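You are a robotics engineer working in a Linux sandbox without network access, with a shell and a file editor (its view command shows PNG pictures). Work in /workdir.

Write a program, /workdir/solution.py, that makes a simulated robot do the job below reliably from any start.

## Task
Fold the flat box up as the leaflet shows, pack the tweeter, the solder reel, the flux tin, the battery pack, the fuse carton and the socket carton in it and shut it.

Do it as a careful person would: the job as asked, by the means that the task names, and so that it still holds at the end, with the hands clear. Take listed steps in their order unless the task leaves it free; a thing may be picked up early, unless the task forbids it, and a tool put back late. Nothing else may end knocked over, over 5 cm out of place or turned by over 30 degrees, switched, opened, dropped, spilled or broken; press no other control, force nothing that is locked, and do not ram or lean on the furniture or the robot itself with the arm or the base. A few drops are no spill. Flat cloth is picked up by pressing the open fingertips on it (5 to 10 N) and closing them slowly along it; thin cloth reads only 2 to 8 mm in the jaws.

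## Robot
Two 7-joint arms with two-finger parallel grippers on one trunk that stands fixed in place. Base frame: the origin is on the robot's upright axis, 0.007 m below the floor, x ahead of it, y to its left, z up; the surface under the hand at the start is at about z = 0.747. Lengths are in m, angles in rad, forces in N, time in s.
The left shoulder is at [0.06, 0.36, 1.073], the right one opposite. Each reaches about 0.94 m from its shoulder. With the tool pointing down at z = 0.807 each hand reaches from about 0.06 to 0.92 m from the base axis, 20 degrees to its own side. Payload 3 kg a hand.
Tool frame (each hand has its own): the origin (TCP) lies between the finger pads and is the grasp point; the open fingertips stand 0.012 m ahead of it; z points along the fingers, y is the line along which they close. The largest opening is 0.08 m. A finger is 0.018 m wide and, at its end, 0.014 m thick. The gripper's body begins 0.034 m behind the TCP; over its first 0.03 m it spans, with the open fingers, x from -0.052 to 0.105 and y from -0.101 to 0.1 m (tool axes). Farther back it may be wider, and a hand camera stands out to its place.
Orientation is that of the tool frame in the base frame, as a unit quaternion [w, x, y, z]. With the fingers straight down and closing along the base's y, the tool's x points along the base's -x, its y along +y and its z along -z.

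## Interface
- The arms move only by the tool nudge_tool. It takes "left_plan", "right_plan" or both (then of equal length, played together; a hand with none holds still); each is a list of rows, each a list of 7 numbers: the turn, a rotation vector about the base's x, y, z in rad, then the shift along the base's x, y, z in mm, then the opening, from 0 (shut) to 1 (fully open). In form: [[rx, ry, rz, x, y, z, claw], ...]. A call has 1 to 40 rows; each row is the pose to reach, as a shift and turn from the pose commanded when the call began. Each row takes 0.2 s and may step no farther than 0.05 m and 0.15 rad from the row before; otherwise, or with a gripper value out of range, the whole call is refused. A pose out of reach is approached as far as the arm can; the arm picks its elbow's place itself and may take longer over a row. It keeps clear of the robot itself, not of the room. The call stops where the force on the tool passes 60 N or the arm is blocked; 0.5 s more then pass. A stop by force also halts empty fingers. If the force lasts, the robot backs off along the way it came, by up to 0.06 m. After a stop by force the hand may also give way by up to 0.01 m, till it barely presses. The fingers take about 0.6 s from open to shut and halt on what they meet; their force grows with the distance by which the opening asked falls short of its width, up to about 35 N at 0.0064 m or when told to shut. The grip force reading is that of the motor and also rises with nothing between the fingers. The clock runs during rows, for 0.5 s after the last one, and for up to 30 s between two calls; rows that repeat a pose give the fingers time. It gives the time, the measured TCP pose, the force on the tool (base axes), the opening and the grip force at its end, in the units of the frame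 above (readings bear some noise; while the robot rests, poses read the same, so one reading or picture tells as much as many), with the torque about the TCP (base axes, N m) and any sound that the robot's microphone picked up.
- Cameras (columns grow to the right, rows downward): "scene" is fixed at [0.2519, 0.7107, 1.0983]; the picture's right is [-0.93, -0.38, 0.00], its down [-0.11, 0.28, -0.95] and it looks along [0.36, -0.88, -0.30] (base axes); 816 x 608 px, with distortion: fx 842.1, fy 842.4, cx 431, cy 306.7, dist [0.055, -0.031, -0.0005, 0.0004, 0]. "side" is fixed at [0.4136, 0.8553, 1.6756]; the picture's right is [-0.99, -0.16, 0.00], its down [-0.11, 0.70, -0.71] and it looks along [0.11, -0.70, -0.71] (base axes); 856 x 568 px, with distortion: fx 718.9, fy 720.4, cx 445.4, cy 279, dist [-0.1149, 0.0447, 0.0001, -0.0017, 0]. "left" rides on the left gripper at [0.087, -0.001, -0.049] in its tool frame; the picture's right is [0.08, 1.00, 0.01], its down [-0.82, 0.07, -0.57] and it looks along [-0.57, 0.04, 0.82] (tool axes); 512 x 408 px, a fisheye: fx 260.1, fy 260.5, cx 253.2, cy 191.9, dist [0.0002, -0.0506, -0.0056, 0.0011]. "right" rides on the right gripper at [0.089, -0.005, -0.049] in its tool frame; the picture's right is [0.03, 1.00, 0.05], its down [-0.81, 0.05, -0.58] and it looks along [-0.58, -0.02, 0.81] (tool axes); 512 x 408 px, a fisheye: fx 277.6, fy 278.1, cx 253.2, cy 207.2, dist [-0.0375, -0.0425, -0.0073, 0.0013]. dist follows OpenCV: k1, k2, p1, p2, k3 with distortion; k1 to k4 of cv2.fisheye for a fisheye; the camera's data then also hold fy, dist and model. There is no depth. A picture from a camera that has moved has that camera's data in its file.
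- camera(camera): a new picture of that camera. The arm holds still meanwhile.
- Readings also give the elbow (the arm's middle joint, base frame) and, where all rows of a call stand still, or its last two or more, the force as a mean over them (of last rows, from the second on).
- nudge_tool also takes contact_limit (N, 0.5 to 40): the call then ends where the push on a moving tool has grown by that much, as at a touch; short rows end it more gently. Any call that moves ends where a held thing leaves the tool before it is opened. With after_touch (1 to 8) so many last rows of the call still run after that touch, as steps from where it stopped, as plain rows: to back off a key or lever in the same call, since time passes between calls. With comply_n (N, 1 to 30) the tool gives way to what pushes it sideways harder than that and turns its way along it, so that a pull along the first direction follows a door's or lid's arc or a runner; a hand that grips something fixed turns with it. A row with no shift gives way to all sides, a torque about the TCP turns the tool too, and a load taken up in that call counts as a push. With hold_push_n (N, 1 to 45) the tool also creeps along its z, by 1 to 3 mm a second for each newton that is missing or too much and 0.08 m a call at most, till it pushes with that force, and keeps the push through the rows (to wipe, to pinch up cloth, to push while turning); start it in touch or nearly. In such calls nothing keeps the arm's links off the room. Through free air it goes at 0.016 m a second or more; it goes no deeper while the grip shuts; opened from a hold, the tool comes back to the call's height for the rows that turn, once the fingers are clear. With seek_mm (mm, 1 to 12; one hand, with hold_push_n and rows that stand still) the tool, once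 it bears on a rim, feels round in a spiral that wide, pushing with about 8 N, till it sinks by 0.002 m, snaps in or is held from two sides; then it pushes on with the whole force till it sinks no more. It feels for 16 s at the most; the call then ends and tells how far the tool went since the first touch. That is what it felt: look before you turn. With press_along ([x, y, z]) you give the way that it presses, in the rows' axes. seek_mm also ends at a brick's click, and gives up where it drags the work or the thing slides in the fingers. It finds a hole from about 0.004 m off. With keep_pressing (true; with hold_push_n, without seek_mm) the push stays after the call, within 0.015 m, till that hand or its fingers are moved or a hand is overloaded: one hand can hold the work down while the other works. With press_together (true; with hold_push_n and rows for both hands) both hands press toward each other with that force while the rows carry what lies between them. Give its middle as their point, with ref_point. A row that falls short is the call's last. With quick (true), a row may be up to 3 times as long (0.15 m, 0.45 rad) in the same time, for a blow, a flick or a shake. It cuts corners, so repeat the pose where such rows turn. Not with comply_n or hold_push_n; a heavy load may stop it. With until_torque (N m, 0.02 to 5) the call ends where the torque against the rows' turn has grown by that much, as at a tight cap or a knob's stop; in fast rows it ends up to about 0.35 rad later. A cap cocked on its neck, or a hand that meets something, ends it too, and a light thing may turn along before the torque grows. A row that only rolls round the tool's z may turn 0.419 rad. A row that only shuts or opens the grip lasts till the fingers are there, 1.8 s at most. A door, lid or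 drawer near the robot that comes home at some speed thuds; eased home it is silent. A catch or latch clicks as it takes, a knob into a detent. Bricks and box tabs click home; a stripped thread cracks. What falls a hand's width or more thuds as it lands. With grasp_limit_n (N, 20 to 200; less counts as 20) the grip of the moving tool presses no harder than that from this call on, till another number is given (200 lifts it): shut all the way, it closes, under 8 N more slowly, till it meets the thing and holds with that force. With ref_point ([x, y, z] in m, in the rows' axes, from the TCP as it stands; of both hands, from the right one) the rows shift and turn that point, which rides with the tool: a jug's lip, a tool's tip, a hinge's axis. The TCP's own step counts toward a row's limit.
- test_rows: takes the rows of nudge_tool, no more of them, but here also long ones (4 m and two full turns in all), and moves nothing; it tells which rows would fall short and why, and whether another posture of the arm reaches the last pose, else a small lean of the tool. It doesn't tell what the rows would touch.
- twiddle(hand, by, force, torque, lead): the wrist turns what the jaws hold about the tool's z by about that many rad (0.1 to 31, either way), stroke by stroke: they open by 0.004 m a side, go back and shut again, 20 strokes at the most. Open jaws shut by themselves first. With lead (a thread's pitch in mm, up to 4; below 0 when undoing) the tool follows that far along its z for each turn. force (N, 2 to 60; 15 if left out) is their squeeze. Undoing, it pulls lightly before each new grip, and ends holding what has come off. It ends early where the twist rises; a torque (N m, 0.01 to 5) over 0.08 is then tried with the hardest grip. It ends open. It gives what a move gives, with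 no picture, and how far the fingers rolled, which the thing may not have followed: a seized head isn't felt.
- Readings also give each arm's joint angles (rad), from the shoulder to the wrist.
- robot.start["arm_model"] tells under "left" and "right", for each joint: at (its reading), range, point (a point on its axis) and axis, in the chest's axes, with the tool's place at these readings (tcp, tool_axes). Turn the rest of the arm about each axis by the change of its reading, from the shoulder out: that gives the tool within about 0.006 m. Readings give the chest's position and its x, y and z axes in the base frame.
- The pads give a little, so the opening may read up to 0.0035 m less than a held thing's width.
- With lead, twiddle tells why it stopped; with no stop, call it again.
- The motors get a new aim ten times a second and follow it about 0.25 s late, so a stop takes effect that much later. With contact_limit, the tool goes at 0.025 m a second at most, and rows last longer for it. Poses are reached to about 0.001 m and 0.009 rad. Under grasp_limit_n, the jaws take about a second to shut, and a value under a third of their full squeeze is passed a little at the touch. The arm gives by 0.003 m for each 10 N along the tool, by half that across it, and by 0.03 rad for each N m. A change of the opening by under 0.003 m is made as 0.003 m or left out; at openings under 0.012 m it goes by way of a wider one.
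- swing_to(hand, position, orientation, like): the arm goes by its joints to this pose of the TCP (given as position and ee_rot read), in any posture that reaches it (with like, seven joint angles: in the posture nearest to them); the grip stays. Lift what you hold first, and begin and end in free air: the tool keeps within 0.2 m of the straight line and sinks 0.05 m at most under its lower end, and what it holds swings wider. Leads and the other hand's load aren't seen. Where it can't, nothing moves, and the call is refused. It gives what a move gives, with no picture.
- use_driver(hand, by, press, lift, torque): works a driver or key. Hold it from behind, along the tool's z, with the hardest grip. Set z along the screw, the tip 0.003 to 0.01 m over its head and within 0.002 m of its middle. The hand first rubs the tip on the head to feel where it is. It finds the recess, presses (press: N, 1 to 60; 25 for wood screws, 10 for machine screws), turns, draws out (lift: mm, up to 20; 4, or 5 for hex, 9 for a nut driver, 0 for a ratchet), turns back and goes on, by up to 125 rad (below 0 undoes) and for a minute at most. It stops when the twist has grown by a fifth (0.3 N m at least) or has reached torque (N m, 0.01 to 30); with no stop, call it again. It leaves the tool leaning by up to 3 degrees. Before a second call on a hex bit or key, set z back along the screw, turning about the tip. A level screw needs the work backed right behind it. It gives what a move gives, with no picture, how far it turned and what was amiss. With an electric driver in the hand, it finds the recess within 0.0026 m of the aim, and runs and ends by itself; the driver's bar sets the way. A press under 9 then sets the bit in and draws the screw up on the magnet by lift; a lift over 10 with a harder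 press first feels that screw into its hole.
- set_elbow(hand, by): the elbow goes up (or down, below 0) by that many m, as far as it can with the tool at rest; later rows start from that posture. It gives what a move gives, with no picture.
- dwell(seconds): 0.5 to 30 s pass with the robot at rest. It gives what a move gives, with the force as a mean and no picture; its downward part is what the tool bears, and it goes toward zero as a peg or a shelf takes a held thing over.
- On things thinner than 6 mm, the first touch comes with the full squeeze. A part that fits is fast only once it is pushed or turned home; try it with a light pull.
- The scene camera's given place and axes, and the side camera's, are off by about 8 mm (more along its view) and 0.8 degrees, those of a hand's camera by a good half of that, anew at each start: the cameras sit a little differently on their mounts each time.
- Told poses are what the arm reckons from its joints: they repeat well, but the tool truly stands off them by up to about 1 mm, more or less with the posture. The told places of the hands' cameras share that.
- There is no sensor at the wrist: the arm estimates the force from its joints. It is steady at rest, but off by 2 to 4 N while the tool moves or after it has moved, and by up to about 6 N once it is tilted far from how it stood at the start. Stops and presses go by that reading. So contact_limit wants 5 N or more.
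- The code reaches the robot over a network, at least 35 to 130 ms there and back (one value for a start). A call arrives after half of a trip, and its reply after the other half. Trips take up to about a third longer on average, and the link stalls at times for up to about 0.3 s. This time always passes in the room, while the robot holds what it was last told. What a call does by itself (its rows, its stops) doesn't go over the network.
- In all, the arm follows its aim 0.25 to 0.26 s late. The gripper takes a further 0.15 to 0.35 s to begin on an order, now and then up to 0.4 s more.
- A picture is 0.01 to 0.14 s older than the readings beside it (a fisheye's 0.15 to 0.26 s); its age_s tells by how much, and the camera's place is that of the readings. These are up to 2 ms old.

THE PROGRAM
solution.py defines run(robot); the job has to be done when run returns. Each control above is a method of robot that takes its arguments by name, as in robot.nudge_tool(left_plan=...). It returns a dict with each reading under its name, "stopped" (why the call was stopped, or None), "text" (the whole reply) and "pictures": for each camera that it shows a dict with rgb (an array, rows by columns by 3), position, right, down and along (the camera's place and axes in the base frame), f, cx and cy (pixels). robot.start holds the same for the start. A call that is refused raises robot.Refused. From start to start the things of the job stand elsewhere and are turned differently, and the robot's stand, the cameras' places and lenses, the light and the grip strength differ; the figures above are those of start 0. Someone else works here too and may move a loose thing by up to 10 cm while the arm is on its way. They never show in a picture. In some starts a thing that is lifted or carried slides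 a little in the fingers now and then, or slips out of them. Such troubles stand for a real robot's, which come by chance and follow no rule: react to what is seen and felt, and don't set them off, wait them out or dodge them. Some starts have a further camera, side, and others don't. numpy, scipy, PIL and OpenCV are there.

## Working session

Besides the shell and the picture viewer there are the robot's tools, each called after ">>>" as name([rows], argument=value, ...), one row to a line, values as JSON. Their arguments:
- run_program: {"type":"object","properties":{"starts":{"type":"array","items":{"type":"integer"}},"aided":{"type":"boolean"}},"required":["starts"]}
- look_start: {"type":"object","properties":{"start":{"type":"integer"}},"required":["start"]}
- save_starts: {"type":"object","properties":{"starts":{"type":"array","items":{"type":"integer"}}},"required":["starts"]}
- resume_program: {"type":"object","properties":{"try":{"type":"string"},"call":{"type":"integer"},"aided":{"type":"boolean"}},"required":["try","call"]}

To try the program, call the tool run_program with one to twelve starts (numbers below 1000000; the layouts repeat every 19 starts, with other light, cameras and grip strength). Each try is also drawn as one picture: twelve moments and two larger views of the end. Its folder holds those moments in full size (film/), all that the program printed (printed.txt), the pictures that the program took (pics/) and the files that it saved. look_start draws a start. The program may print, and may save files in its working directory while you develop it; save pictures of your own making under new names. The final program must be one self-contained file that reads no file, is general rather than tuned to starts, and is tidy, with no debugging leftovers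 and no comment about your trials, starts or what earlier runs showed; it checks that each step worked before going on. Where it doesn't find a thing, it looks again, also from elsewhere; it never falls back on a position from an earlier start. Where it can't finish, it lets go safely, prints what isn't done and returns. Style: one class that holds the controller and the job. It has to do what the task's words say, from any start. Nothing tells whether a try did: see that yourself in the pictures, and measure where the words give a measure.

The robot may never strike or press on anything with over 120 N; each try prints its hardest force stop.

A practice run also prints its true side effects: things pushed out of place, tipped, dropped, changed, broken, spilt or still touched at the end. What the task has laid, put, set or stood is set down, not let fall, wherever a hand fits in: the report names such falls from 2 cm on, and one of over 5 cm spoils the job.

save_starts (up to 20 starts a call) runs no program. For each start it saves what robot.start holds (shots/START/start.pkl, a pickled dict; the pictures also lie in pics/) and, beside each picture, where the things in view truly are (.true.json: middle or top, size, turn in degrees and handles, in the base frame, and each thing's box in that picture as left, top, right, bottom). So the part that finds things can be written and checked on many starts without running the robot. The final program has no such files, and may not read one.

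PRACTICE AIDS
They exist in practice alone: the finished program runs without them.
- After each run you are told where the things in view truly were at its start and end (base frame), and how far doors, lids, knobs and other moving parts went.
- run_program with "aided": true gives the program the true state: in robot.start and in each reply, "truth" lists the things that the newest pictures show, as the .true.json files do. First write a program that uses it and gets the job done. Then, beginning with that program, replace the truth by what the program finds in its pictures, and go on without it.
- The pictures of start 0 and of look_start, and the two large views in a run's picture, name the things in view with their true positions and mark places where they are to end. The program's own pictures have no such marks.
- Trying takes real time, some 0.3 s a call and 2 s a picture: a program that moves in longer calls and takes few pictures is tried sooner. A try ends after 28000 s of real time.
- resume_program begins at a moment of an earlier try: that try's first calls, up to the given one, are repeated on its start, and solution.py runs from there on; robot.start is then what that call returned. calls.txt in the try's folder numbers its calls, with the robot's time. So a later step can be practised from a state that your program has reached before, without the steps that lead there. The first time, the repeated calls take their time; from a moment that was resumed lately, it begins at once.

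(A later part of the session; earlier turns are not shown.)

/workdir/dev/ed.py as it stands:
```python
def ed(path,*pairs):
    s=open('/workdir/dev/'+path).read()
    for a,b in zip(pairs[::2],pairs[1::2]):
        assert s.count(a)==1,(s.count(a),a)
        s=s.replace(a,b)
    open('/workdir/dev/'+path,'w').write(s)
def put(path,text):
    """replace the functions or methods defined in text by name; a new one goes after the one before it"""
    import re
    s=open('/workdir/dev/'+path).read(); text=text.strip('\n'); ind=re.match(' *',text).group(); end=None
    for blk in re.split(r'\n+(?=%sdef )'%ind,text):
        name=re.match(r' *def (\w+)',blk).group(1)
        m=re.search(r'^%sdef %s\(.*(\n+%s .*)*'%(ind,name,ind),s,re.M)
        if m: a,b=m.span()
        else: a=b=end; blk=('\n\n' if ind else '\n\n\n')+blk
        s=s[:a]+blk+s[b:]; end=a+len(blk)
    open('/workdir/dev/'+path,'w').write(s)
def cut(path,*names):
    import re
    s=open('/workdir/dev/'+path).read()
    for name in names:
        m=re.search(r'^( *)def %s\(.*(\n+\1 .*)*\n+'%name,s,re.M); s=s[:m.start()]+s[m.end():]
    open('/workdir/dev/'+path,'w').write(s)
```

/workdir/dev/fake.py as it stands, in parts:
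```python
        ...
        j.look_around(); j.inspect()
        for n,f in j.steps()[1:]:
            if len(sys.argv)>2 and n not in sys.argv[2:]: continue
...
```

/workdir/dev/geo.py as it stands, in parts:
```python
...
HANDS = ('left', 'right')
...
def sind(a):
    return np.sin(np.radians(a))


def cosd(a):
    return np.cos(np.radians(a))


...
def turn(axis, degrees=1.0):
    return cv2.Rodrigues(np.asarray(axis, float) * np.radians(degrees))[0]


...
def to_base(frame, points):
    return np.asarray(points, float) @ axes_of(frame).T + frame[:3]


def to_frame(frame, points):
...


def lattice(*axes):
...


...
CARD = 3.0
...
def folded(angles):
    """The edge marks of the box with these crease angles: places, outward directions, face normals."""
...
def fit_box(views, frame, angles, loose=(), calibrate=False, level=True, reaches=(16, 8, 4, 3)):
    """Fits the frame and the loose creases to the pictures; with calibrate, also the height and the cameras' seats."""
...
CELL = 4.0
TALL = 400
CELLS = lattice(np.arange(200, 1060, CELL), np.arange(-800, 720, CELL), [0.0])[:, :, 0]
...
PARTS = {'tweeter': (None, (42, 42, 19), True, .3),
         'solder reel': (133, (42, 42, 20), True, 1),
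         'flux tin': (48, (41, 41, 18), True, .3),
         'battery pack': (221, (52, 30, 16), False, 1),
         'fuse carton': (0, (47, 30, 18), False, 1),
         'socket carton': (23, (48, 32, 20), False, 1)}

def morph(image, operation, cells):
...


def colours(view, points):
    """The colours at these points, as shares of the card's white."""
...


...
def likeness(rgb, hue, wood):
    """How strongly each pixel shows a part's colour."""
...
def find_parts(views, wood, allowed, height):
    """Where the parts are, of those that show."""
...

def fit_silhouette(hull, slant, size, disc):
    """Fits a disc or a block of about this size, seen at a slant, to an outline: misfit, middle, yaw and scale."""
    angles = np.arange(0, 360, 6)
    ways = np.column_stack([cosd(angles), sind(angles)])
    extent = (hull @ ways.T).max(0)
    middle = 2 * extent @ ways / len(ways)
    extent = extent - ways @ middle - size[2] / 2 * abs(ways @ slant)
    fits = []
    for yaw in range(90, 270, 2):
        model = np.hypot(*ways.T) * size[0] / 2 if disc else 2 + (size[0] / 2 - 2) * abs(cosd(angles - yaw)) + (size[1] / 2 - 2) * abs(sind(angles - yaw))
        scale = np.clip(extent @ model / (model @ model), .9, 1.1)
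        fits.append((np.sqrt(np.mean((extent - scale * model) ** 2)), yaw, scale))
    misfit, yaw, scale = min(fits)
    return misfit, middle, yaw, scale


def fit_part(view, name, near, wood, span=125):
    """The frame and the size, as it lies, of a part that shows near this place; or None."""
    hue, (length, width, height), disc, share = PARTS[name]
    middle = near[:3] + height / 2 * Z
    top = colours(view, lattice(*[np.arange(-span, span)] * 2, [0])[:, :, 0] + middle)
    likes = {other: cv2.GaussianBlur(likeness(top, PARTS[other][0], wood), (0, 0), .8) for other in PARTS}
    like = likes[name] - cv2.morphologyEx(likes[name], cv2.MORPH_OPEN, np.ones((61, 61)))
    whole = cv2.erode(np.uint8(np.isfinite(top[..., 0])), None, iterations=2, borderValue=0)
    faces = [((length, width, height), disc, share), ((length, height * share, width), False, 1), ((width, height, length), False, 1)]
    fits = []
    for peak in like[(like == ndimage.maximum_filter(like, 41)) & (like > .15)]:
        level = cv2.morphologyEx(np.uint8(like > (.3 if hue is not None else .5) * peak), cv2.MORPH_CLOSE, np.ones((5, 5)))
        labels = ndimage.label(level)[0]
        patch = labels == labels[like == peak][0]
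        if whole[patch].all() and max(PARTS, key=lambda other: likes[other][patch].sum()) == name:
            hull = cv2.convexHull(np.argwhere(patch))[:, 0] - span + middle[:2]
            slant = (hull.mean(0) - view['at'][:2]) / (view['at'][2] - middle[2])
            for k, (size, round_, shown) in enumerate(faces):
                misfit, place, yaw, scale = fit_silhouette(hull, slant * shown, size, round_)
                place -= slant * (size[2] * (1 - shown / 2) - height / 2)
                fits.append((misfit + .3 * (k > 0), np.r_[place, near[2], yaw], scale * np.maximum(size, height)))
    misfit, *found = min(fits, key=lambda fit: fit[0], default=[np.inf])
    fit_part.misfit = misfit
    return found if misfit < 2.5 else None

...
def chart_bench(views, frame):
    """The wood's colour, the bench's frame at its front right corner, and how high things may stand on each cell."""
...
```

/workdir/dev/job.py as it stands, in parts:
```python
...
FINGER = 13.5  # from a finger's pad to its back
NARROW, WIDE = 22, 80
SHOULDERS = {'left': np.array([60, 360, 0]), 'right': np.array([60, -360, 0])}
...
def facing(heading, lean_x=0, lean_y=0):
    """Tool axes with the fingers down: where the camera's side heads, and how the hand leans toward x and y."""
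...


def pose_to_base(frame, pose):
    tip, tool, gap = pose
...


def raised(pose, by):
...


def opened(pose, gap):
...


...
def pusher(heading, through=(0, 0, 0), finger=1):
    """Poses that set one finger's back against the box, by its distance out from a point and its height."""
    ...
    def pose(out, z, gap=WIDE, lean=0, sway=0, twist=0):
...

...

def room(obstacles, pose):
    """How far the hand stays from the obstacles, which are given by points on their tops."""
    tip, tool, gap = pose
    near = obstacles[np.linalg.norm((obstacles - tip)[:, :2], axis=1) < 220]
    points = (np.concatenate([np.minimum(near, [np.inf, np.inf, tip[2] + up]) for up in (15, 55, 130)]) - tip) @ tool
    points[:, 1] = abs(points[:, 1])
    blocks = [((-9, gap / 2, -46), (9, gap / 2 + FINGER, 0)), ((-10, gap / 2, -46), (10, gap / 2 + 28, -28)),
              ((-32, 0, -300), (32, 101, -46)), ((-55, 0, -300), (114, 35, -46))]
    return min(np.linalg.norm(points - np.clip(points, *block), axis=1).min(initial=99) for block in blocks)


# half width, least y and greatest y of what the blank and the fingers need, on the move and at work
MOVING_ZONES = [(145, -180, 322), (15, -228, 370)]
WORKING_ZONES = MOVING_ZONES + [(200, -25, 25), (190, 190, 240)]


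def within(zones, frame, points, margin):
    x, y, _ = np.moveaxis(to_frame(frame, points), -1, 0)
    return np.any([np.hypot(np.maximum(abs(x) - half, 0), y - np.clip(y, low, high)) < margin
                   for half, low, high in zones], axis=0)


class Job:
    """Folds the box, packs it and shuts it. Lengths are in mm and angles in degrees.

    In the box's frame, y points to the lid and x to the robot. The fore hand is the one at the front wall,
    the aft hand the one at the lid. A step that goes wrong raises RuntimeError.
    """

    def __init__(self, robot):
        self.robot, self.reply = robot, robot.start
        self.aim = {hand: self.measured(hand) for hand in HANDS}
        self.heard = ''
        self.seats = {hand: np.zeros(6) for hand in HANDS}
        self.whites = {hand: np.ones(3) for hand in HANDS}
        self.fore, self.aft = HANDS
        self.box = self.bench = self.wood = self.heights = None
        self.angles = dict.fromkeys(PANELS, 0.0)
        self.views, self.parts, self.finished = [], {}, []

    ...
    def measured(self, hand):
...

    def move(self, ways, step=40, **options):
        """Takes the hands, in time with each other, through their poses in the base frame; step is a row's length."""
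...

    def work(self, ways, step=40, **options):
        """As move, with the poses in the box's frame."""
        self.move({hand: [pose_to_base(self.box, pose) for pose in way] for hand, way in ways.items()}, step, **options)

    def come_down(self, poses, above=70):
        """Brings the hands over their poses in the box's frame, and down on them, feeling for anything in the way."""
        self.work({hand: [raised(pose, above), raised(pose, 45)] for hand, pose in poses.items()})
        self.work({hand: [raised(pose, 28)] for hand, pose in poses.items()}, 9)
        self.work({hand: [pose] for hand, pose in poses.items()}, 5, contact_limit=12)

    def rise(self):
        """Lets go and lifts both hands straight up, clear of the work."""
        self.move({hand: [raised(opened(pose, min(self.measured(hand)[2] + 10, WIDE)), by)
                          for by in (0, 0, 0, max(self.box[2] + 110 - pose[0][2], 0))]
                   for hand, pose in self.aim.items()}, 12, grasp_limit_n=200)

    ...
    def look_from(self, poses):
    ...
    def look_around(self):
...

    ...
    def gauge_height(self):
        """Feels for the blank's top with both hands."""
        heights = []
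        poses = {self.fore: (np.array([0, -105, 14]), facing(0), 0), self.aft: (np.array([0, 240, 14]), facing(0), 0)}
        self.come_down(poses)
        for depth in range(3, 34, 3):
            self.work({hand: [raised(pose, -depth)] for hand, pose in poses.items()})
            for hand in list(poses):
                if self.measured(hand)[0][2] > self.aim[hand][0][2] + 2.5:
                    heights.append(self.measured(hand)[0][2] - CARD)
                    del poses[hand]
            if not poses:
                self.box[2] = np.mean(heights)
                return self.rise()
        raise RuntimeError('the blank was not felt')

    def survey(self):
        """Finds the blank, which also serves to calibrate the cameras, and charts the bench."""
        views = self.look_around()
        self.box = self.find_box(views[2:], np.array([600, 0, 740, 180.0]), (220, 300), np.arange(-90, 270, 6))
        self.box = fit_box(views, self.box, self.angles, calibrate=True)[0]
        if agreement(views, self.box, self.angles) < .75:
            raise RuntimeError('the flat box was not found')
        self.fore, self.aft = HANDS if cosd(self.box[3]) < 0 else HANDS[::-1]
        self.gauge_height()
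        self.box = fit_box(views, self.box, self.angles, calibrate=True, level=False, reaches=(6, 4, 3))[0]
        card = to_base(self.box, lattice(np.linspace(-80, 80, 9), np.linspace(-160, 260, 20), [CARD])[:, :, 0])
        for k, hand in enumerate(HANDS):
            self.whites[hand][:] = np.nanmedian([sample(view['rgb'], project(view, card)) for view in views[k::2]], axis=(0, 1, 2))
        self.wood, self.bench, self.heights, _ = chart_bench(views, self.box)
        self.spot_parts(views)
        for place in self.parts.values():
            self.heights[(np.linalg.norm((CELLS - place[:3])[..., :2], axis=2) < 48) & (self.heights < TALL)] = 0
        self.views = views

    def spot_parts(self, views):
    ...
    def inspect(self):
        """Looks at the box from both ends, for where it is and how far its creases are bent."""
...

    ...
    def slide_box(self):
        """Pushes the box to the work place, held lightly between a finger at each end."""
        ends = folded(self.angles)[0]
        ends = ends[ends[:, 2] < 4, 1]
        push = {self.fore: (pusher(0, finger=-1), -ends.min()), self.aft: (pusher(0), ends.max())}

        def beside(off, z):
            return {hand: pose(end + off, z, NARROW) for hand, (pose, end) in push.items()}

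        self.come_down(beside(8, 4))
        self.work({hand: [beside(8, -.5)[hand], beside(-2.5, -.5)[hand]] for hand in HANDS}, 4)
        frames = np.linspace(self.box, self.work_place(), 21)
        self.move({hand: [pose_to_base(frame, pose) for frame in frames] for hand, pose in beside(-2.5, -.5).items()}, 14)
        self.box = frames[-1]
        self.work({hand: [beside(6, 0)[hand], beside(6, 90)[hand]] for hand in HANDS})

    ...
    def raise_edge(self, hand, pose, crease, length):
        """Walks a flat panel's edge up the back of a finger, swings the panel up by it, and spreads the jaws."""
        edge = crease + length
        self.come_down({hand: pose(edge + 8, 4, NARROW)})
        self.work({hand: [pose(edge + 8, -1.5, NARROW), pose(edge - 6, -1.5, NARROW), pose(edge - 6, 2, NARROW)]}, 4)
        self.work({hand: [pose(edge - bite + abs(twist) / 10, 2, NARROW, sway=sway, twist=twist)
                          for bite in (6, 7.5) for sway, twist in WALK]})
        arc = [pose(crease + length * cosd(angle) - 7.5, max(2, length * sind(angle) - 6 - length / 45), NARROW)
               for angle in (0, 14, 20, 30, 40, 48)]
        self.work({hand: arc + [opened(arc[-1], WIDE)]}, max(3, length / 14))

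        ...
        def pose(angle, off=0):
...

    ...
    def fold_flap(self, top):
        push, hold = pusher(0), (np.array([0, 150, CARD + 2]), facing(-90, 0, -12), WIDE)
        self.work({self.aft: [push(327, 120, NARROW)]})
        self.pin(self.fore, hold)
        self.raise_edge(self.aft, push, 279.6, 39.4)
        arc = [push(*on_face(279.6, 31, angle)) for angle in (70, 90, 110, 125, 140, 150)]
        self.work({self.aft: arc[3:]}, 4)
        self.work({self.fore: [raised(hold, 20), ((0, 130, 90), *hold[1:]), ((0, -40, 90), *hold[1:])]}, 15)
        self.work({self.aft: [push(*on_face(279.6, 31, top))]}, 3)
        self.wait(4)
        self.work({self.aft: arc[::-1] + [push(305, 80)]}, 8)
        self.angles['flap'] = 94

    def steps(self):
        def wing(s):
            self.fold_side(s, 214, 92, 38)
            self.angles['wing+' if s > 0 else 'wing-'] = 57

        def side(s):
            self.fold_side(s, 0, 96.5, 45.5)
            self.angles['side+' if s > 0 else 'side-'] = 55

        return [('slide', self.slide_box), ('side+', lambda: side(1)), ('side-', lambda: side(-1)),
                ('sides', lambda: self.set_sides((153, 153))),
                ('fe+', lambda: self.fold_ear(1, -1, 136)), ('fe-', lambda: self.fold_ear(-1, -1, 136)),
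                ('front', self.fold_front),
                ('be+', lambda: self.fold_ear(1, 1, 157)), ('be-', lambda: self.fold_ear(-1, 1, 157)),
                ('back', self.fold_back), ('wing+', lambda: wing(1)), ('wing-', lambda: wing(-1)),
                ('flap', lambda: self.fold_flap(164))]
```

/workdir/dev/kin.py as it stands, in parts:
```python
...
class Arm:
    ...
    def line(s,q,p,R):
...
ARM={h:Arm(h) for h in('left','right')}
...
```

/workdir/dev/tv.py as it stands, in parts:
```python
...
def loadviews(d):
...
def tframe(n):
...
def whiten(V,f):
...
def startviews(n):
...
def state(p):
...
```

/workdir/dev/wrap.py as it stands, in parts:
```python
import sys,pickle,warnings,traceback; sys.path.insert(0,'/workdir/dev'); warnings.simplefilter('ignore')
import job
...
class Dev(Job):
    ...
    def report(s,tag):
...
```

```bash
cd /workdir/dev; python - <<'E'
from ed import *
ed('geo.py',"(47, 30, 18), False, 1)","(47, 30, 18), False, .8)","(48, 32, 20), False, 1)","(48, 32, 20), False, .8)")
put('geo.py','''
def fit_silhouette(hull, slant, size, disc):
    """Fits a disc or a block of about this size, seen at a slant, to an outline: misfit, middle, yaw and scale."""
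    angles, yaws = np.arange(0, 360, 6), np.arange(90, 270, 2)[:, None]
    ways = np.column_stack([cosd(angles), sind(angles)])
    extent = (hull @ ways.T).max(0)
    middle = 2 * extent @ ways / len(ways)
    extent = extent - ways @ middle - size[2] / 2 * abs(ways @ slant)
    radius = size[0] / 2 if disc else 2
    models = radius + (size[0] / 2 - radius) * abs(cosd(angles - yaws)) + (size[1] / 2 - radius) * abs(sind(angles - yaws))
    scales = np.clip(models @ extent / (models ** 2).sum(1), .88, 1.14)
    misfits = np.sqrt(np.mean((extent - scales[:, None] * models) ** 2, axis=1))
    best = misfits.argmin()
    return misfits[best], middle, yaws[best, 0], scales[best]

def fit_part(view, name, near, wood, others, span=125):
    """The frame and the size, as it lies, of a part that shows near this place and not at the others' places; or None."""
    hue, (length, width, height), disc, share = PARTS[name]
    faces = [((length, width, height), disc, share), ((length, height * (share if disc else 1), width), False, 1 - disc * .7),
             ((width, height, length), False, 1 - disc * .7)]
    middle = near[:3] + height / 2 * Z
    top = colours(view, lattice(*[np.arange(-span, span)] * 2, [0])[:, :, 0] + middle)
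    like = cv2.GaussianBlur(likeness(top, hue, wood), (0, 0), .8)
    like = cv2.morphologyEx(like, cv2.MORPH_TOPHAT, np.ones((61, 61)))
    whole = cv2.erode(np.uint8(np.isfinite(top[..., 0])), None, iterations=2, borderValue=0)
    fits = []
    for peak in like[(like == ndimage.maximum_filter(like, 41)) & (like > .15)]:
        level = np.uint8(like > (.5 if hue is None else .3) * peak)
        labels = ndimage.label(cv2.morphologyEx(level, cv2.MORPH_CLOSE, np.ones((5, 5))))[0]
        patch = labels == labels[like == peak][0]
        hull = cv2.convexHull(np.argwhere(patch))[:, 0] - span + middle[:2]
        slant = (hull.mean(0) - view['at'][:2]) / (view['at'][2] - middle[2])
        for k, (size, round_face, shown) in enumerate(faces):
            misfit, place, yaw, scale = fit_silhouette(hull, slant * shown, size, round_face)
            place -= slant * (size[2] * (1 - shown / 2) - height / 2) * (not disc or round_face)
            if misfit < 2.5 and whole[patch].all() and all(np.linalg.norm(place - other[:2]) > 22 for other in others):
                doubt = misfit + .4 * (k > 0) + np.linalg.norm(place - near[:2]) / 100 - 2 * peak
                fits.append((doubt, (np.r_[place, near[2], yaw], scale * np.maximum(size, height))))
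    return min(fits, key=lambda fit: fit[0])[1] if fits else None
''')
ed('job.py',"""        for place in self.parts.values():
            self.heights""","""        for place, _ in self.parts.values():
            self.heights""","        self.views = views\n","        self.views, self.station = views, self.work_place()\n",
"self.box = self.bench = self.wood","self.box = self.station = self.bench = self.wood","np.linspace(self.box, self.work_place(), 21)","np.linspace(self.box, self.station, 21)",
"(15, -228, 370)","(15, -234, 376)","[('slide', self.slide_box)","[('room', self.make_room), ('slide', self.slide_box)",
"""

class Job:""","""

# where each part is to lie in the box, and the heading that keeps the fingers clear of the ears there
SLOTS = {'tweeter': (50, 40, 35), 'solder reel': (-50, 40, -35), 'flux tin': (0, 42, 0),
         'battery pack': (0, -22, 0), 'fuse carton': (59, -22, 0), 'socket carton': (-59, -22, 0)}


class Job:""")
put('job.py','''
def room(obstacles, pose):
    """How far the hand stays from the obstacles, which are given by points on their tops."""
    tip, tool, gap = pose
    near = obstacles[(np.linalg.norm((obstacles - tip)[:, :2], axis=1) < 180) & (obstacles[:, 2] > tip[2] - .5)]
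    points = (np.concatenate([np.minimum(near, [np.inf, np.inf, tip[2] + up]) for up in (15, 55, 130)]) - tip) @ tool
    points[:, 1] = abs(points[:, 1])
    blocks = [((-9, gap / 2, -46), (9, gap / 2 + FINGER, 0)), ((-10, gap / 2, -46), (10, gap / 2 + 28, -28)),
              ((-32, 0, -300), (32, 101, -46)), ((-55, 0, -300), (114, 35, -46))]
    return min(np.linalg.norm(points - np.clip(points, *block), axis=1).min(initial=99) for block in blocks)

def from_shoulder(hand, points):
    """How far these points lie from a shoulder, seen from above, and the heading back to it."""
    x, y, _ = np.moveaxis(SHOULDERS[hand] - points[..., :3], -1, 0)
    return np.hypot(x, y), np.degrees(np.arctan2(y, x))

def rim_of(frame, size):
    """Points round the top of a part, which is a disc where its length and width agree."""
    ring = np.array([[cosd(a), sind(a), 2] for a in range(0, 360, 15)])
    if size[0] != size[1]:
        ring[:, :2] /= abs(ring[:, :2]).max(1, keepdims=True)
    return to_base(frame, ring * size / 2)
''')
put('job.py','''
    def spot_parts(self, views, ruled_out=()):
        """Notes the rough places of the parts that were unknown or have been moved."""
        free = (morph(self.heights >= TALL, cv2.MORPH_DILATE, 9) == 0) & (to_frame(self.bench, CELLS)[..., 0] < -10)
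        free &= (CELLS[..., 0] < 960) & (abs(CELLS[..., 1]) < 620)
        for place in ruled_out:
            free &= np.linalg.norm((CELLS - place[:3])[..., :2], axis=2) > 30
        for name, place in find_parts(views, self.wood, free, self.box[2]).items():
            if name not in self.parts or np.linalg.norm(self.parts[name][0][:3] - place) > 25:
                self.parts[name] = np.r_[place, 180], np.array([56, 56, 23])

    def close_up(self, hand, place):
        """Looks down on this place from close by, with the other hand out of the way."""
        reach, home = from_shoulder(hand, place)
        tip = to_frame(self.bench, SHOULDERS[hand] - turn(Z, home)[:, 0] * np.clip(reach + 20, 300, 760))
        tip = to_base(self.bench, [tip[0], min(tip[1], -135), 130])
        other = HANDS[hand == 'left']
        self.move({other: [(SHOULDERS[other] * .95 + [380, 0, self.box[2] + 250], facing(180), WIDE)],
                   hand: [(np.r_[self.aim[hand][0][:2], tip[2]], facing(180), WIDE)]})
        return self.look_from({hand: (tip, facing(home), WIDE)})[0]

    def refit(self, view, name, span):
        """Updates a part's frame and size, if it shows in this picture within the span of where it was."""
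        others = [place for other, (place, _) in self.parts.items() if other != name]
        found = fit_part(view, name, self.parts[name][0], self.wood, others, span)
        if found:
            self.parts[name] = found
        return bool(found)

    def sight(self, name):
        """Finds a part exactly, and its neighbours. Returns the hand that is over it."""
        ruled_out = []
        for _ in range(5):
            if name not in self.parts:
                self.spot_parts(self.look_around(), ruled_out)
            if name in self.parts:
                place = self.parts[name][0]
                hand = HANDS[int(place[1] < 0)]
                view = self.close_up(hand, place)
                if not self.refit(view, name, 135):
                    ruled_out.append(self.parts.pop(name)[0])
                elif np.linalg.norm(self.parts[name][0][:2] - place[:2]) < 25:
                    for other, (at, _) in self.parts.items():
                        if other != name and np.linalg.norm(at[:2] - place[:2]) < 110:
                            self.refit(view, other, 55)
                    return hand
        raise RuntimeError(f'the {name} was not found')

    def take(self, name):
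        """Grips a part where there is most room. Returns the hand, and whether the grip is fit for packing."""
        hand = self.sight(name)
        place, size = self.parts[name]
        reach, home = from_shoulder(hand, place)
        lean = turn(turn(Z, home)[:, 1], np.clip((reach - 785) / 5, 0, 16))
        tip = place[:3] + (1.5 if name == 'solder reel' else 5) * Z
        obstacles, grips = self.obstacles(name), []
        for by in range(0, 360, 10 if size[0] == size[1] else 90):
            swivel, width = abs((place[3] + by - home + 180) % 360 - 180), size[int(by % 180 == 0)]
            tool = lean @ facing(place[3] + by)
            for slack in (22, 12) * bool(swivel < 100):
                grip = tip + max(abs(tool[2, 1]) * ((width + slack) / 2 + FINGER) - 4, 0) * Z, tool, width + slack
                merit = min(room(obstacles, grip), 12) + slack / 5 - swivel / 50 - 7 * (width > size[1])
                grips.append((merit, width, grip))
        _, width, grip = max(grips, key=lambda entry: entry[0])
        self.lower({hand: grip})
        self.move({hand: [opened(grip, 0)] * 3}, grasp_limit_n=20)
        if abs(self.measured(hand)[2] + 1.5 - width) > 7:
            raise RuntimeError(f'the {name} was missed')
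        return hand, reach < 795 and width == size[1]

    def carry(self, hand, name, goal):
        """Takes the held part just over what lies between, and sets it down by this pose."""
        start, obstacles = self.aim[hand], self.obstacles(name)
        obstacles = obstacles[obstacles[:, 2] < self.box[2] + TALL]
        track = np.linspace(start[0], goal[0], 30)[:, None, :2]
        below = obstacles[np.linalg.norm(obstacles[:, :2] - track, axis=2).min(0) < 55, 2]
        height = max(below - self.box[2], default=15) + 18
        self.move({hand: [raised(start, height)]}, 15)
        self.move({hand: [raised(goal, height)]}, 30)
        try:
            self.lower({hand: goal}, height)
        except RuntimeError:
            if self.measured(hand)[2] < 8 or self.aim[hand][0][2] > goal[0][2] + 10:
                raise
        free = opened(self.aim[hand], self.measured(hand)[2] + 12)
        self.move({hand: [free] * 3 + [raised(free, 25)]}, 7, grasp_limit_n=200)
        self.move({hand: [raised(free, 90)]}, 20)
        self.parts[name] = np.r_[goal[0][:2], self.box[2], 180], np.array([56, 56, 23])

    def obstacles(self, but):
        """Points on top of all that stands on the bench, but for one part."""
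        return np.concatenate([(CELLS + np.multiply.outer(self.box[2] + self.heights, Z))[self.heights > 0],
                               to_base(self.box, folded(self.angles)[0] + CARD / 2 * Z),
                               *[rim_of(*part) for name, part in self.parts.items() if name != but]])

    def work_place(self):
        """The frame in which both arms reach all round the blank: square to the bench, near its front edge."""
        def frame(y):
            edge = self.bench[0] - (y - self.bench[1]) * sind(self.bench[3]) / cosd(self.bench[3])
            return np.array([np.clip(510, edge + 100, edge + 165), y, self.box[2],
                             self.box[3] + (self.bench[3] - self.box[3] + 90) % 180 - 90])

        best = np.clip(580 - frame(0)[0], 0, 70) if self.fore == 'left' else -110
        return min((frame(best + by) for by in (0, -20, 20, -40, 40)),
                   key=lambda place: within(WORKING_ZONES, place, CELLS[self.heights > 0], 10).sum() // 12)

    def in_the_way(self, points, margin):
        swept = [within(MOVING_ZONES, frame, points, margin) for frame in np.linspace(self.box, self.station, 12)]
        return within(WORKING_ZONES, self.station, points, margin) | np.any(swept, axis=0)

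    def set_aside(self, hand, name):
        """Sets the held part down on the nearest bare wood that is out of the way and leaves room to grip it."""
        taken = np.zeros(self.heights.shape, bool)
        cells = np.int32(np.round((self.obstacles(name) - CELLS[0, 0])[:, :2] / CELL))
        taken[tuple(np.clip(cells, 0, np.array(taken.shape) - 1).T)] = True
        reach, home = from_shoulder(hand, CELLS)
        spare = np.min([CELL * ndimage.distance_transform_edt(~taken) - 62,
                        CELL * ndimage.distance_transform_edt(self.heights < TALL) - 130,
                        -to_frame(self.bench, CELLS)[..., 0] - 55, 760 - reach, reach - 300], axis=0)
        tip, tool, _ = self.aim[hand]
        cost = np.linalg.norm((CELLS - tip)[..., :2], axis=2) - 30 * np.minimum(spare, 0) + 1e4 * self.in_the_way(CELLS, 44)
        best = np.unravel_index(cost.argmin(), cost.shape)
        pitch = np.degrees(np.arcsin(tool[2, 0]))
        self.carry(hand, name, (CELLS[best] + tip[2] * Z, turn(Z, home[best]) @ facing(0, -pitch), 0))

    def make_room(self):
        for name in PARTS:
            if name not in self.parts:
                self.sight(name)
            if self.in_the_way(self.parts[name][0][:3], 34):
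                self.set_aside(self.take(name)[0], name)

    def slide_box(self):
        """Pushes the box to its station, held lightly between a finger at each end."""
        marks = folded(self.angles)[0]
        ends = marks[marks[:, 2] < 4, 1]

        def beside(off, z):
            return {self.fore: pusher(0, finger=-1)(off - ends.min() - 2, z, NARROW), self.aft: pusher(0)(ends.max() + off, z, NARROW)}

        self.come_down(beside(8, 4))
        self.work({hand: [beside(8, -.5)[hand], beside(-2.5, -.5)[hand]] for hand in HANDS}, 4)
        frames = np.linspace(self.box, self.station, 21)
        self.move({hand: [pose_to_base(frame, pose) for frame in frames] for hand, pose in beside(-2.5, -.5).items()}, 14)
        self.box = frames[-1]
        self.work({hand: [beside(6, 0)[hand], beside(6, 90)[hand]] for hand in HANDS})
''')
put('job.py','''
    def work(self, ways, step=40, **options):
        """As move, with the poses in the box's frame."""
        self.move({hand: [pose_to_base(self.box, pose) for pose in way] for hand, way in ways.items()}, step, **options)

    def lower(self, poses, above=70):
        """Brings the hands over their poses and down on them, feeling for anything in the way."""
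        self.move({hand: [raised(pose, above)] for hand, pose in poses.items()})
        self.move({hand: [raised(pose, min(above, 28))] for hand, pose in poses.items()}, 11)
        self.move({hand: [pose] for hand, pose in poses.items()}, 5, contact_limit=12)

    def come_down(self, poses, above=70):
        """As lower, with the poses in the box's frame."""
        self.lower({hand: pose_to_base(self.box, pose) for hand, pose in poses.items()}, above)
''')
ed('fake.py',"j.steps()[1:]","j.steps()[2:]")
E
cat > /workdir/solution.py <<'E'
import sys; sys.path.insert(0,'/workdir/dev')
from wrap import *
def run(robot):
    j=Dev(robot); j.survey(); j.report('survey'); print(j.bench,j.station)
    for n,f in j.steps():
        f(); j.inspect(); j.report(n)
E
```

```text
(no output)
```

>>> run_program(starts=[18], aided=true)

```text
start 18: the program crashed; ended at 63 s after 44 calls; force stops 1, the hardest at 74 N; side effects: spares inner is still touched; spares flap is still touched; picture: runs/051_start18/film.png
truly, at the start (base frame, m): flat box middle [0.567, 0.058, 0.739], turned 137.0 degrees; tweeter middle [0.49, 0.313, 0.748], turned 67.0 degrees; flat box inside top [0.566, 0.057, 0.74], turned 137.0 degrees; solder reel middle [0.658, -0.327, 0.747], turned -33.0 degrees; flux tin middle [0.739, -0.335, 0.746], turned -22.0 degrees; battery pack middle [0.755, 0.306, 0.745], turned -126.0 degrees; fuse carton middle [0.659, 0.33, 0.746], turned 45.0 degrees; socket carton middle [0.495, -0.378, 0.748], turned 42.0 degrees; flat box left lid wing middle [0.507, -0.167, 0.739], turned to 0.0 degrees (shut 90.0, open 0.0); flat box left back ear middle [0.583, -0.099, 0.739], turned to 0.0 degrees (shut 90.0, open 0.0); flat box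 right front ear middle [0.552, 0.217, 0.739], turned to -0.0 degrees (shut 90.0, open 0.0); blue jack plug middle [0.565, 0.419, 0.744], turned 172.0 degrees; flat box inner wall middle [0.673, 0.172, 0.739], turned to -0.0 degrees (shut 90.0, open 0.0); flat box lid middle [0.429, -0.091, 0.739], turned to -0.0 degrees (shut 90.0, open 0.0); flat box wall top middle [0.656, 0.153, 0.739], turned to -0.0 degrees (shut 90.0, open 0.0); flat box left side middle [0.654, -0.023, 0.739], turned to 0.0 degrees (shut 90.0, open 0.0)
truly, at the end (base frame, m): flat box middle [0.528, 0.068, 0.739], turned 160.0 degrees; tweeter middle [0.489, 0.348, 0.748], turned 75.0 degrees; flat box inside top [0.527, 0.066, 0.74], turned 160.0 degrees; solder reel middle [0.658, -0.327, 0.747], turned -33.0 degrees; flux tin middle [0.739, -0.335, 0.746], turned -22.0 degrees; battery pack middle [0.755, 0.306, 0.745], turned -126.0 degrees; fuse carton middle [0.659, 0.33, 0.746], turned 45.0 degrees; socket carton middle [0.495, -0.378, 0.748], turned 42.0 degrees; flat box lid flap middle [0.428, -0.213, 0.739], turned to -0.3 degrees (shut 90.0, open 0.0); flat box inner wall middle [0.58, 0.214, 0.739], turned to -0.0 degrees (shut 90.0, open 0.0); flat box wall top middle [0.571, 0.19, 0.739], turned to 0.0 degrees (shut 90.0, open 0.0); flat box front wall middle [0.563, 0.166, 0.739], turned to 0.0 degrees (shut 90.0, open 0.0); flat box lid middle [0.459, -0.124, 0.739], turned to 0.1 degrees (shut 90.0, open 0.0); flat box right front ear middle [0.452, 0.208, 0.739], turned to 0.0 degrees (shut 90.0, open 0.0); flat box left front ear middle [0.676, 0.128, 0.739], turned to 0.0 degrees (shut 90.0, open 0.0); blue jack plug middle [0.565, 0.419, 0.744], turned 172.0 degrees
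truly, parts that move: flat box left lid wing turns from 90 (shut) to 0 (open) degrees: 0 at the start, 0 to 0 on the way, 0 at the end; flat box left back ear turns from 90 (shut) to 0 (open) degrees: 0 at the start, 0 to 0 on the way, 0 at the end; flat box right front ear turns from 90 (shut) to 0 (open) degrees: -0 at the start, -0 to -0 on the way, 0 at the end; flat box inner wall turns from 90 (shut) to 0 (open) degrees: -0 at the start, -0 to -0 on the way, -0 at the end; flat box lid turns from 90 (shut) to 0 (open) degrees: -0 at the start, -0 to 0.1 on the way, 0.1 at the end; flat box wall top turns from 90 (shut) to 0 (open) degrees: -0 at the start, -0 to 0.1 on the way, 0 at the end; flat box left side turns from 90 (shut) to 0 (open) degrees: 0 at the start, 0 to 0 on the way, -0 at the end; flat box right side turns from 90 (shut) to 0 (open) degrees: 0 at the start, 0 to 0.1 on the way, 0.1 at the end
20 25s survey b[0. 0. 2.] y-0 
[ 465.5 -616.   737.3  185. ] [510.   68.4 737.3 185. ]
39 52s room b[1. 2. 2.] y-0 
  ! 44 slide_box ['stopped in row 14 (right hand): the force on the tool passed its limit at 74 N (the readin']
Traceback (most recent call last):
  File "solution.py", line 6, in run
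    f(); j.inspect(); j.report(n)
    ~^^
  File "/workdir/dev/job.py", line 417, in slide_box
    self.move({hand: [pose_to_base(frame, pose) for frame in frames] for hand, pose in beside(-2.5, -.5).items()}, 14)
    ~~~~~~~~~^^^^^^^^^^^^^^^^^^^^^^^^^^^^^^^^^^^^^^^^^^^^^^^^^^^^^^^^^^^^^^^^^^^^^^^^^^^^^^^^^^^^^^^^^^^^^^^^^^^^^^^^^
  File "/workdir/dev/job.py", line 173, in move
    raise RuntimeError(self.reply['stopped'] or 'out of reach')
RuntimeError: stopped in row 14 (right hand): the force on the tool passed its limit at 74 N (the readings are from after the stop); the commanded pose is now the measured one
```

```bash
cd /workdir; tail -14 runs/051_start18/log.txt; grep -n "stopped" runs/0{2,3,4}*/printed.txt | cut -c1-200 | head -20
```

```text
29 40s carry:349 l[ 230 -132 38] f[-0 -0 -3] g38 b[0 0 2] y-0
30 40s carry:350 l[ 255 -158 38] f[-1 -1 -1] g38 b[0 0 2] y-0
31 41s lower:181 l[ 255 -158 38] f[-1 -1 -1] g38 b[0 0 2] y-0
32 42s lower:182 l[ 255 -158 33] f[-1 0 -1] g38 b[0 0 2] y-0
33 44s lower:183 l[ 255 -158 5] f[ 0 -0 -1] g38 b[0 0 2] y-0
34 46s carry:357 l[ 255 -158 30] f[ 1 0 -2] g50 b[0 0 2] y-0
35 47s carry:358 l[ 256 -157 95] f[ 0 -0 -1] g50 b[0 0 2] y-0
36 50s look_from:206 l[ 40 -150 219] f[-0 -0 -1] g78 r[-70 239 230] f[-0 2 0] g80 b[0 0 2] y-0
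39 52s tuck_elbow:199 b[0 0 2] y-0
40 55s lower:181 l[ -0 -210 73] f[ 1 -1 -0] g22 r[ 0 352 73] f[ 0 0 -1] g22 b[1 2 2] y-0
41 57s lower:182 l[ 0 -210 32] f[-1 0 -1] g22 r[ 0 351 32] f[ 1 0 -1] g22 b[1 2 2] y-0
42 58s lower:183 l[ -1 -210 5] f[ 0 0 -0] g22 r[ -0 351 4] f[0 1 1] g22 b[1 2 2] y-0
43 60s slide_box:415 l[ 0 -201 0] f[ 2 -3 3] g22 r[ 0 342 -1] f[ 1 4 -1] g21 b[2 1 2] y-0
44 63s slide_box:417 l[ 117 -163 0] f[ 3 -1 3] g22 r[-102 335 -1] f[3 3 1] g21 b[37 22 2] y23
runs/020_start3/printed.txt:10:   ! ['stopped in row 7 (right hand): the force on the tool passed its limit at 60 N (the readings are from after the stop); the commanded pose is now the measured one']
runs/023_start3/printed.txt:12:   ! ['stopped in row 13 (right hand): the force on the tool passed its limit at 60 N (the readings are from after the stop); the commanded pose is now the measured one'
runs/026_start3/printed.txt:8:   ! ['stopped in row 3 (left hand): the force on the tool passed its limit at 88 N (the readings are from after the stop); the commanded pose is now the measured one']
runs/026_start3/printed.txt:10:   ! ['stopped in row 3 (left hand): the force on the tool passed its limit at 73 N (the readings are from after the stop); the commanded pose is now the measured one']
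runs/027_start3/printed.txt:1:   ! ['stopped in row 8 (right hand): the force on the tool passed its limit at 60 N (the readings are from after the stop); the commanded pose is now the measured one']
runs/027_start3/printed.txt:18:    if not kw.get('contact_limit'): s.show('STOP'); raise RuntimeError('stopped')
runs/027_start3/printed.txt:20:RuntimeError: stopped
runs/028_start3/printed.txt:16:   ! ['stopped in row 1 (left hand): the held thing left the tool; the commanded pose is now the measured one']
runs/028_start3/printed.txt:33:    if not kw.get('contact_limit'): s.show('STOP'); raise RuntimeError('stopped')
runs/028_start3/printed.txt:35:RuntimeError: stopped
runs/033_start3/printed.txt:2:   ! ['stopped in row 8 (right hand): the force on the tool passed its limit at 129 N (the readings are from after the stop); the commanded pose is now the measured one']
runs/033_start3/printed.txt:19:    if not kw.get('contact_limit') and 'left the tool' not in s.last['text']: s.show('STOP'); raise RuntimeError('stopped')
runs/033_start3/printed.txt:21:RuntimeError: stopped
runs/035_start3/printed.txt:10:   ! ['the right forearm leant on something, up to 58 N', 'stopped in row 1 (right hand): the arm was blocked (forearm on something outside); the commanded pose is now t
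runs/035_start3/printed.txt:21:    if not kw.get('contact_limit') and 'left the tool' not in s.last['text']: s.show('STOP'); raise RuntimeError('stopped')
runs/035_start3/printed.txt:23:RuntimeError: stopped
runs/042_start3/printed.txt:37:   ! ['the right forearm leant on something, up to 32 N', 'stopped in row 1 (right hand): the arm was blocked; the commanded pose is now the measured one']
runs/042_start3/printed.txt:54:    if not kw.get('contact_limit') and 'left the tool' not in s.last['text']: s.show('STOP'); raise RuntimeError('stopped')
runs/042_start3/printed.txt:56:RuntimeError: stopped
runs/046_start3/printed.txt:7:   ! ['the right forearm leant on something, up to 23 N', 'stopped in row 15 (right hand): the arm was blocked; the commanded pose is now the measured one']
```

```bash
cd /workdir/dev
cat > /tmp/t4.py <<'E'
import sys; sys.path.insert(0,'/workdir/dev')
from tv import *
ims=[]
for n in range(19):
    V=startviews(n); f,a=fit_box(V,tframe(n),{},calibrate=True,level=False); whiten(V,f); V=[v for v in V if np.isfinite(v['white']).all()]
    wood,b,Hh,top=chart_bench(V,f); L=to_frame(b,CELLS); e=b[0]-(50-b[1])*sind(b[3])/cosd(b[3])
    m=(Hh>100)&(abs(CELLS[...,1]+50)<170)
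    print(n,'edge',round(e),'yaw',round(b[3]),'wall',round(b[1]),'leaf',round(-L[m][:,0].max()) if m.any() else None,end=' | ')
E
python /tmp/t4.py; echo; python fake.py "[(430,20,180),(445,40,172),(445,40,188)]"
```

```text
0 edge 454 yaw 177 wall -621 leaf 338 | 1 edge 358 yaw 186 wall -494 leaf 429 | 2 edge 398 yaw 181 wall -601 leaf 399 | 3 edge 324 yaw 183 wall -775 leaf 433 | 4 edge 515 yaw 173 wall -602 leaf 286 | 5 edge 469 yaw 183 wall -540 leaf 260 | 6 edge 331 yaw 176 wall -584 leaf 377 | 7 edge 457 yaw 174 wall -530 leaf 278 | 8 edge 479 yaw 176 wall -598 leaf 404 | 9 edge 361 yaw 182 wall -536 leaf 376 | 10 edge 422 yaw 177 wall -620 leaf 355 | 11 edge 477 yaw 183 wall -655 leaf 209 | 12 edge 327 yaw 180 wall -496 leaf 413 | 13 edge 403 yaw 186 wall -545 leaf 474 | 14 edge 433 yaw 183 wall -594 leaf 413 | 15 edge 450 yaw 181 wall -652 leaf 374 | 16 edge 490 yaw 191 wall -575 leaf 234 | 17 edge 474 yaw 181 wall -620 leaf 257 | 18 edge 430 yaw 181 wall -609 leaf 361 | 
(430, 20, 180) t 446 swings 10
(445, 40, 172) t 443 swings 9
(445, 40, 188) t 434 swings 6
side+ hand=[36, 36, 36]@raise_edge:437 jm=[7, 6, 7]@fold_side:449
side- hand=[36, 36, 36]@raise_edge:437 jm=[8, 7, 8]@fold_side:449
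sides jm=[14, 12, 14]@lower:181
fe+ jm=[5, 7, 4]@lower:181
fe-
front jm=[15, 20, 12]@lower:181
be+ link=[39, 30, 27]@fold_ear:494 jm=[9, 12, 13]@lower:181
be-
back link=[36, 28, 43]@fold_back:547
wing+ hand=[27, 27, 27]@raise_edge:437 link=[28, 38, 19]@raise_edge:437
wing- hand=[27, 27, 27]@raise_edge:437
flap link=[37, 37, 37]@fold_flap:560 jm=[8, 1, 16]@raise_edge:433 elb=[-421, -558, -354]@look_from:41
```

```bash
cd /workdir/dev; python - <<'E'
from kin import *
np.set_printoptions(precision=2,suppress=True)
print(ARM['right'].rng.T)
for r in(.26,.3,.34,.38):
    print(r,ARM['right'].line(np.array([-.1,0,.3,2.3,0,.9,.2]),np.array([.06+r,-.36,.755]),np.diag([-1.,1,-1])))
E
cat > /tmp/t4.py <<'E'
import sys; sys.path.insert(0,'/workdir/dev')
from tv import *
def rep(n,V,f):
    wood,b,Hh,top=chart_bench(V,f); L=to_frame(b,CELLS); e=b[0]-(50-b[1])*sind(b[3])/cosd(b[3])
    m=(Hh>100)&(abs(CELLS[...,1]+50)<170)
    print(n,'edge',round(e),'yaw',round(b[3]),'wall',round(b[1]),'leaf',round(-L[m][:,0].max()) if m.any() else None,end=' | ')
for n in(0,4,16,18):
    V,seat=loadviews(f'/workdir/runs/048_start{n}'); f,a=fit_box(V,tframe(n),{},calibrate=True); whiten(V,f); rep(n,V,f)
for p in('049_start1/21','049_start14/22','050_start13/19','050_start8/20','050_start6/21'):
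    D=state(p); rep(int(p[9:-3]),D['views'],D['box'])
E
python /tmp/t4.py
```

```text
[[-2.86 -1.73 -2.86  0.1  -2.86 -0.58 -3.65]
 [ 2.86  1.73  2.86  3.04  2.86  3.12  2.08]]
0.26 (array([ 0.22,  0.3 , -0.36,  3.03, -0.55, -0.2 ,  0.41]), np.float64(2.0180136681137162e-05))
0.3 (array([ 0.03,  0.29, -0.13,  2.94, -0.38, -0.1 ,  0.28]), np.float64(3.288812048889101e-06))
0.34 (array([-0.07,  0.32, -0.01,  2.83, -0.33, -0.01,  0.24]), np.float64(1.0498803178546693e-06))
0.38 (array([-0.12,  0.36,  0.05,  2.72, -0.28,  0.07,  0.21]), np.float64(5.3459869762949845e-05))
0 edge 385 yaw 178 wall -620 leaf 415 | 4 edge 369 yaw 174 wall -588 leaf 428 | 16 edge 319 yaw 185 wall -584 leaf 435 | 18 edge 407 yaw 185 wall -616 leaf 368 | 1 edge 358 yaw 186 wall -494 leaf 425 | 14 edge 433 yaw 183 wall -598 leaf 415 | 13 edge 407 yaw 186 wall -541 leaf 434 | 8 edge 475 yaw 176 wall -642 leaf 406 | 6 edge 331 yaw 176 wall -584 leaf 375 | 
```

```bash
cd /workdir/dev; python - <<'E'
from ed import *
put('job.py','''
    def work_place(self):
        """The frame in which both arms reach all round the blank: square to the bench, near its front edge.

        The depths on offer keep the near panels' edges well off the bench's edge, on which a fingertip would catch.
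        """
        def frame(depth, y):
            edge = self.bench[0] - (y - self.bench[1]) * sind(self.bench[3]) / cosd(self.bench[3])
            return np.array([edge + depth, y, self.box[2], self.box[3] + (self.bench[3] - self.box[3] + 90) % 180 - 90])

        def cost(place):
            best_y = np.clip(100 - abs(place[0] - 490), 0, 70) if self.fore == 'left' else -110
            blocked = (within(WORKING_ZONES, place, CELLS[self.heights > 0], 10).sum()
                       + 5 * within(HAND_ZONES, place, CELLS[self.heights >= TALL], 1).sum())
            return abs(place[0] - 490) + abs(place[1] - best_y) + blocked

        return min((frame(depth, y) for depth in (160, 112, 100, 88) for y in range(-150, 111, 10)), key=cost)

    def slide_box(self):
        """Pushes the box to its station between a finger at each end, canted so that they ride up on the bench."""
        marks = folded(self.angles)[0]
        ends = marks[(marks[:, 2] < 4) & (abs(marks[:, 0]) < 10), 1]

        def beside(off, z):
            return {hand: pusher(0, finger=s)(end + off, z, NARROW, lean=4, sway=-10)
                    for hand, s, end in ((self.fore, -1, -ends.min()), (self.aft, 1, ends.max()))}

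        self.come_down(beside(8, 5))
        self.work({hand: [beside(8, 1)[hand], beside(-2.5, 1)[hand]] for hand in HANDS}, 4)
        frames = np.linspace(self.box, self.station, 21)
        self.move({hand: [pose_to_base(frame, pose) for frame in frames] for hand, pose in beside(-2.5, 1).items()}, 10)
        self.box = frames[-1]
        self.work({hand: [beside(6, 2)[hand], beside(6, 90)[hand]] for hand in HANDS})
''')
ed('job.py',"(190, 190, 240)]\n","(190, 190, 240)]\nHAND_ZONES = [(272, -60, 60), (260, 150, 280), (60, -330, 470)]\n",
"np.array([0, -105, 14])","np.array([0, -115, 14])","np.array([0, 240, 14])","np.array([-60, 200, 14])",
"self.work({hand: [pose(edge + 8, -1.5, NARROW), pose(edge - 6, -1.5, NARROW), pose(edge - 6, 2, NARROW)]}, 4)",
"self.work({hand: [pose(edge + 8, -1, NARROW, 4), pose(edge - 6, -1, NARROW, 4), pose(edge - 6, 2, NARROW)]}, 4)",
"push, hold = pusher(0), (np.array([0, 150, CARD + 2])","push, hold = pusher(0, -35 * X), (np.array([-35, 150, CARD + 2])","((0, 130, 90), *hold[1:])","((-35, 130, 90), *hold[1:])")
E
python fake.py "[(431,40,176),(479,70,185)]" | grep -E "flap|wing"
```

```text
(431, 40, 176) t 448 swings 11
(479, 70, 185) t 442 swings 9
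wing+ hand=[27, 27]@raise_edge:445 link=[34, 35]@raise_edge:445
wing- hand=[27, 27]@raise_edge:445
flap link=[37, 37]@fold_flap:568 jm=[12, 20]@raise_edge:441 elb=[-411, -343]@raise_edge:441
```

>>> run_program(starts=[18], aided=true)

```text
start 18: the program crashed; ended at 40 s after 28 calls; force stops 0; side effects: none; picture: runs/052_start18/film.png
truly, at the start (base frame, m): flat box middle [0.567, 0.058, 0.739], turned 137.0 degrees; tweeter middle [0.49, 0.313, 0.748], turned 67.0 degrees; flat box inside top [0.566, 0.057, 0.74], turned 137.0 degrees; solder reel middle [0.658, -0.327, 0.747], turned -33.0 degrees; flux tin middle [0.739, -0.335, 0.746], turned -22.0 degrees; battery pack middle [0.755, 0.306, 0.745], turned -126.0 degrees; fuse carton middle [0.659, 0.33, 0.746], turned 45.0 degrees; socket carton middle [0.495, -0.378, 0.748], turned 42.0 degrees; flat box left lid wing middle [0.507, -0.167, 0.739], turned to 0.0 degrees (shut 90.0, open 0.0); flat box left back ear middle [0.583, -0.099, 0.739], turned to 0.0 degrees (shut 90.0, open 0.0); flat box right front ear middle [0.552, 0.217, 0.739], turned to -0.0 degrees (shut 90.0, open 0.0); blue jack plug middle [0.565, 0.419, 0.744], turned 172.0 degrees; flat box inner wall middle [0.673, 0.172, 0.739], turned to -0.0 degrees (shut 90.0, open 0.0); flat box lid middle [0.429, -0.091, 0.739], turned to -0.0 degrees (shut 90.0, open 0.0); flat box wall top middle [0.656, 0.153, 0.739], turned to -0.0 degrees (shut 90.0, open 0.0); flat box left side middle [0.654, -0.023, 0.739], turned to 0.0 degrees (shut 90.0, open 0.0)
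truly, at the end (base frame, m): flat box middle [0.567, 0.058, 0.739], turned 137.0 degrees; tweeter middle [0.556, 0.35, 0.748], turned 69.0 degrees; flat box inside top [0.566, 0.057, 0.74], turned 137.0 degrees; solder reel middle [0.658, -0.327, 0.747], turned -33.0 degrees; flux tin middle [0.739, -0.335, 0.746], turned -22.0 degrees; battery pack middle [0.755, 0.306, 0.745], turned -126.0 degrees; fuse carton middle [0.659, 0.33, 0.746], turned 45.0 degrees; socket carton middle [0.495, -0.378, 0.748], turned 42.0 degrees; flat box right front ear middle [0.553, 0.217, 0.739], turned to 0.0 degrees (shut 90.0, open 0.0); blue jack plug middle [0.565, 0.419, 0.744], turned 172.0 degrees; yellow jack plug middle [0.403, 0.431, 0.744], turned 157.0 degrees; flat box right side middle [0.48, 0.139, 0.739], turned to 0.0 degrees (shut 90.0, open 0.0); green jack plug middle [0.522, 0.509, 0.744], turned 177.0 degrees; red jack plug middle [0.46, 0.517, 0.744], turned 175.0 degrees; flat box wall top middle [0.656, 0.153, 0.739], turned to 0.1 degrees (shut 90.0, open 0.0); flat box inner wall middle [0.673, 0.172, 0.739], turned to -0.0 degrees (shut 90.0, open 0.0)
truly, parts that move: flat box left lid wing turns from 90 (shut) to 0 (open) degrees: 0 at the start, 0 to 0 on the way, 0 at the end; flat box left back ear turns from 90 (shut) to 0 (open) degrees: 0 at the start, 0 to 0 on the way, 0 at the end; flat box right front ear turns from 90 (shut) to 0 (open) degrees: -0 at the start, -0 to -0 on the way, 0 at the end; flat box inner wall turns from 90 (shut) to 0 (open) degrees: -0 at the start, -0 to -0 on the way, -0 at the end; flat box lid turns from 90 (shut) to 0 (open) degrees: -0 at the start, -0 to -0 on the way, 0 at the end; flat box wall top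 turns from 90 (shut) to 0 (open) degrees: -0 at the start, -0 to 0.1 on the way, 0.1 at the end; flat box left side turns from 90 (shut) to 0 (open) degrees: 0 at the start, 0 to 0 on the way, 0 at the end; flat box right side turns from 90 (shut) to 0 (open) degrees: 0 at the start, 0 to 0 on the way, 0 at the end
20 25s survey b[0. 2. 2.] y-0 
[ 465.5 -616.   737.3  185. ] [493.5  70.  737.3 185. ]
Traceback (most recent call last):
  File "solution.py", line 6, in run
    f(); j.inspect(); j.report(n)
    ~^^
  File "/workdir/dev/job.py", line 411, in make_room
    self.set_aside(self.take(name)[0], name)
                   ~~~~~~~~~^^^^^^
  File "/workdir/dev/job.py", line 340, in take
    raise RuntimeError(f'the {name} was missed')
RuntimeError: the tweeter was missed
```

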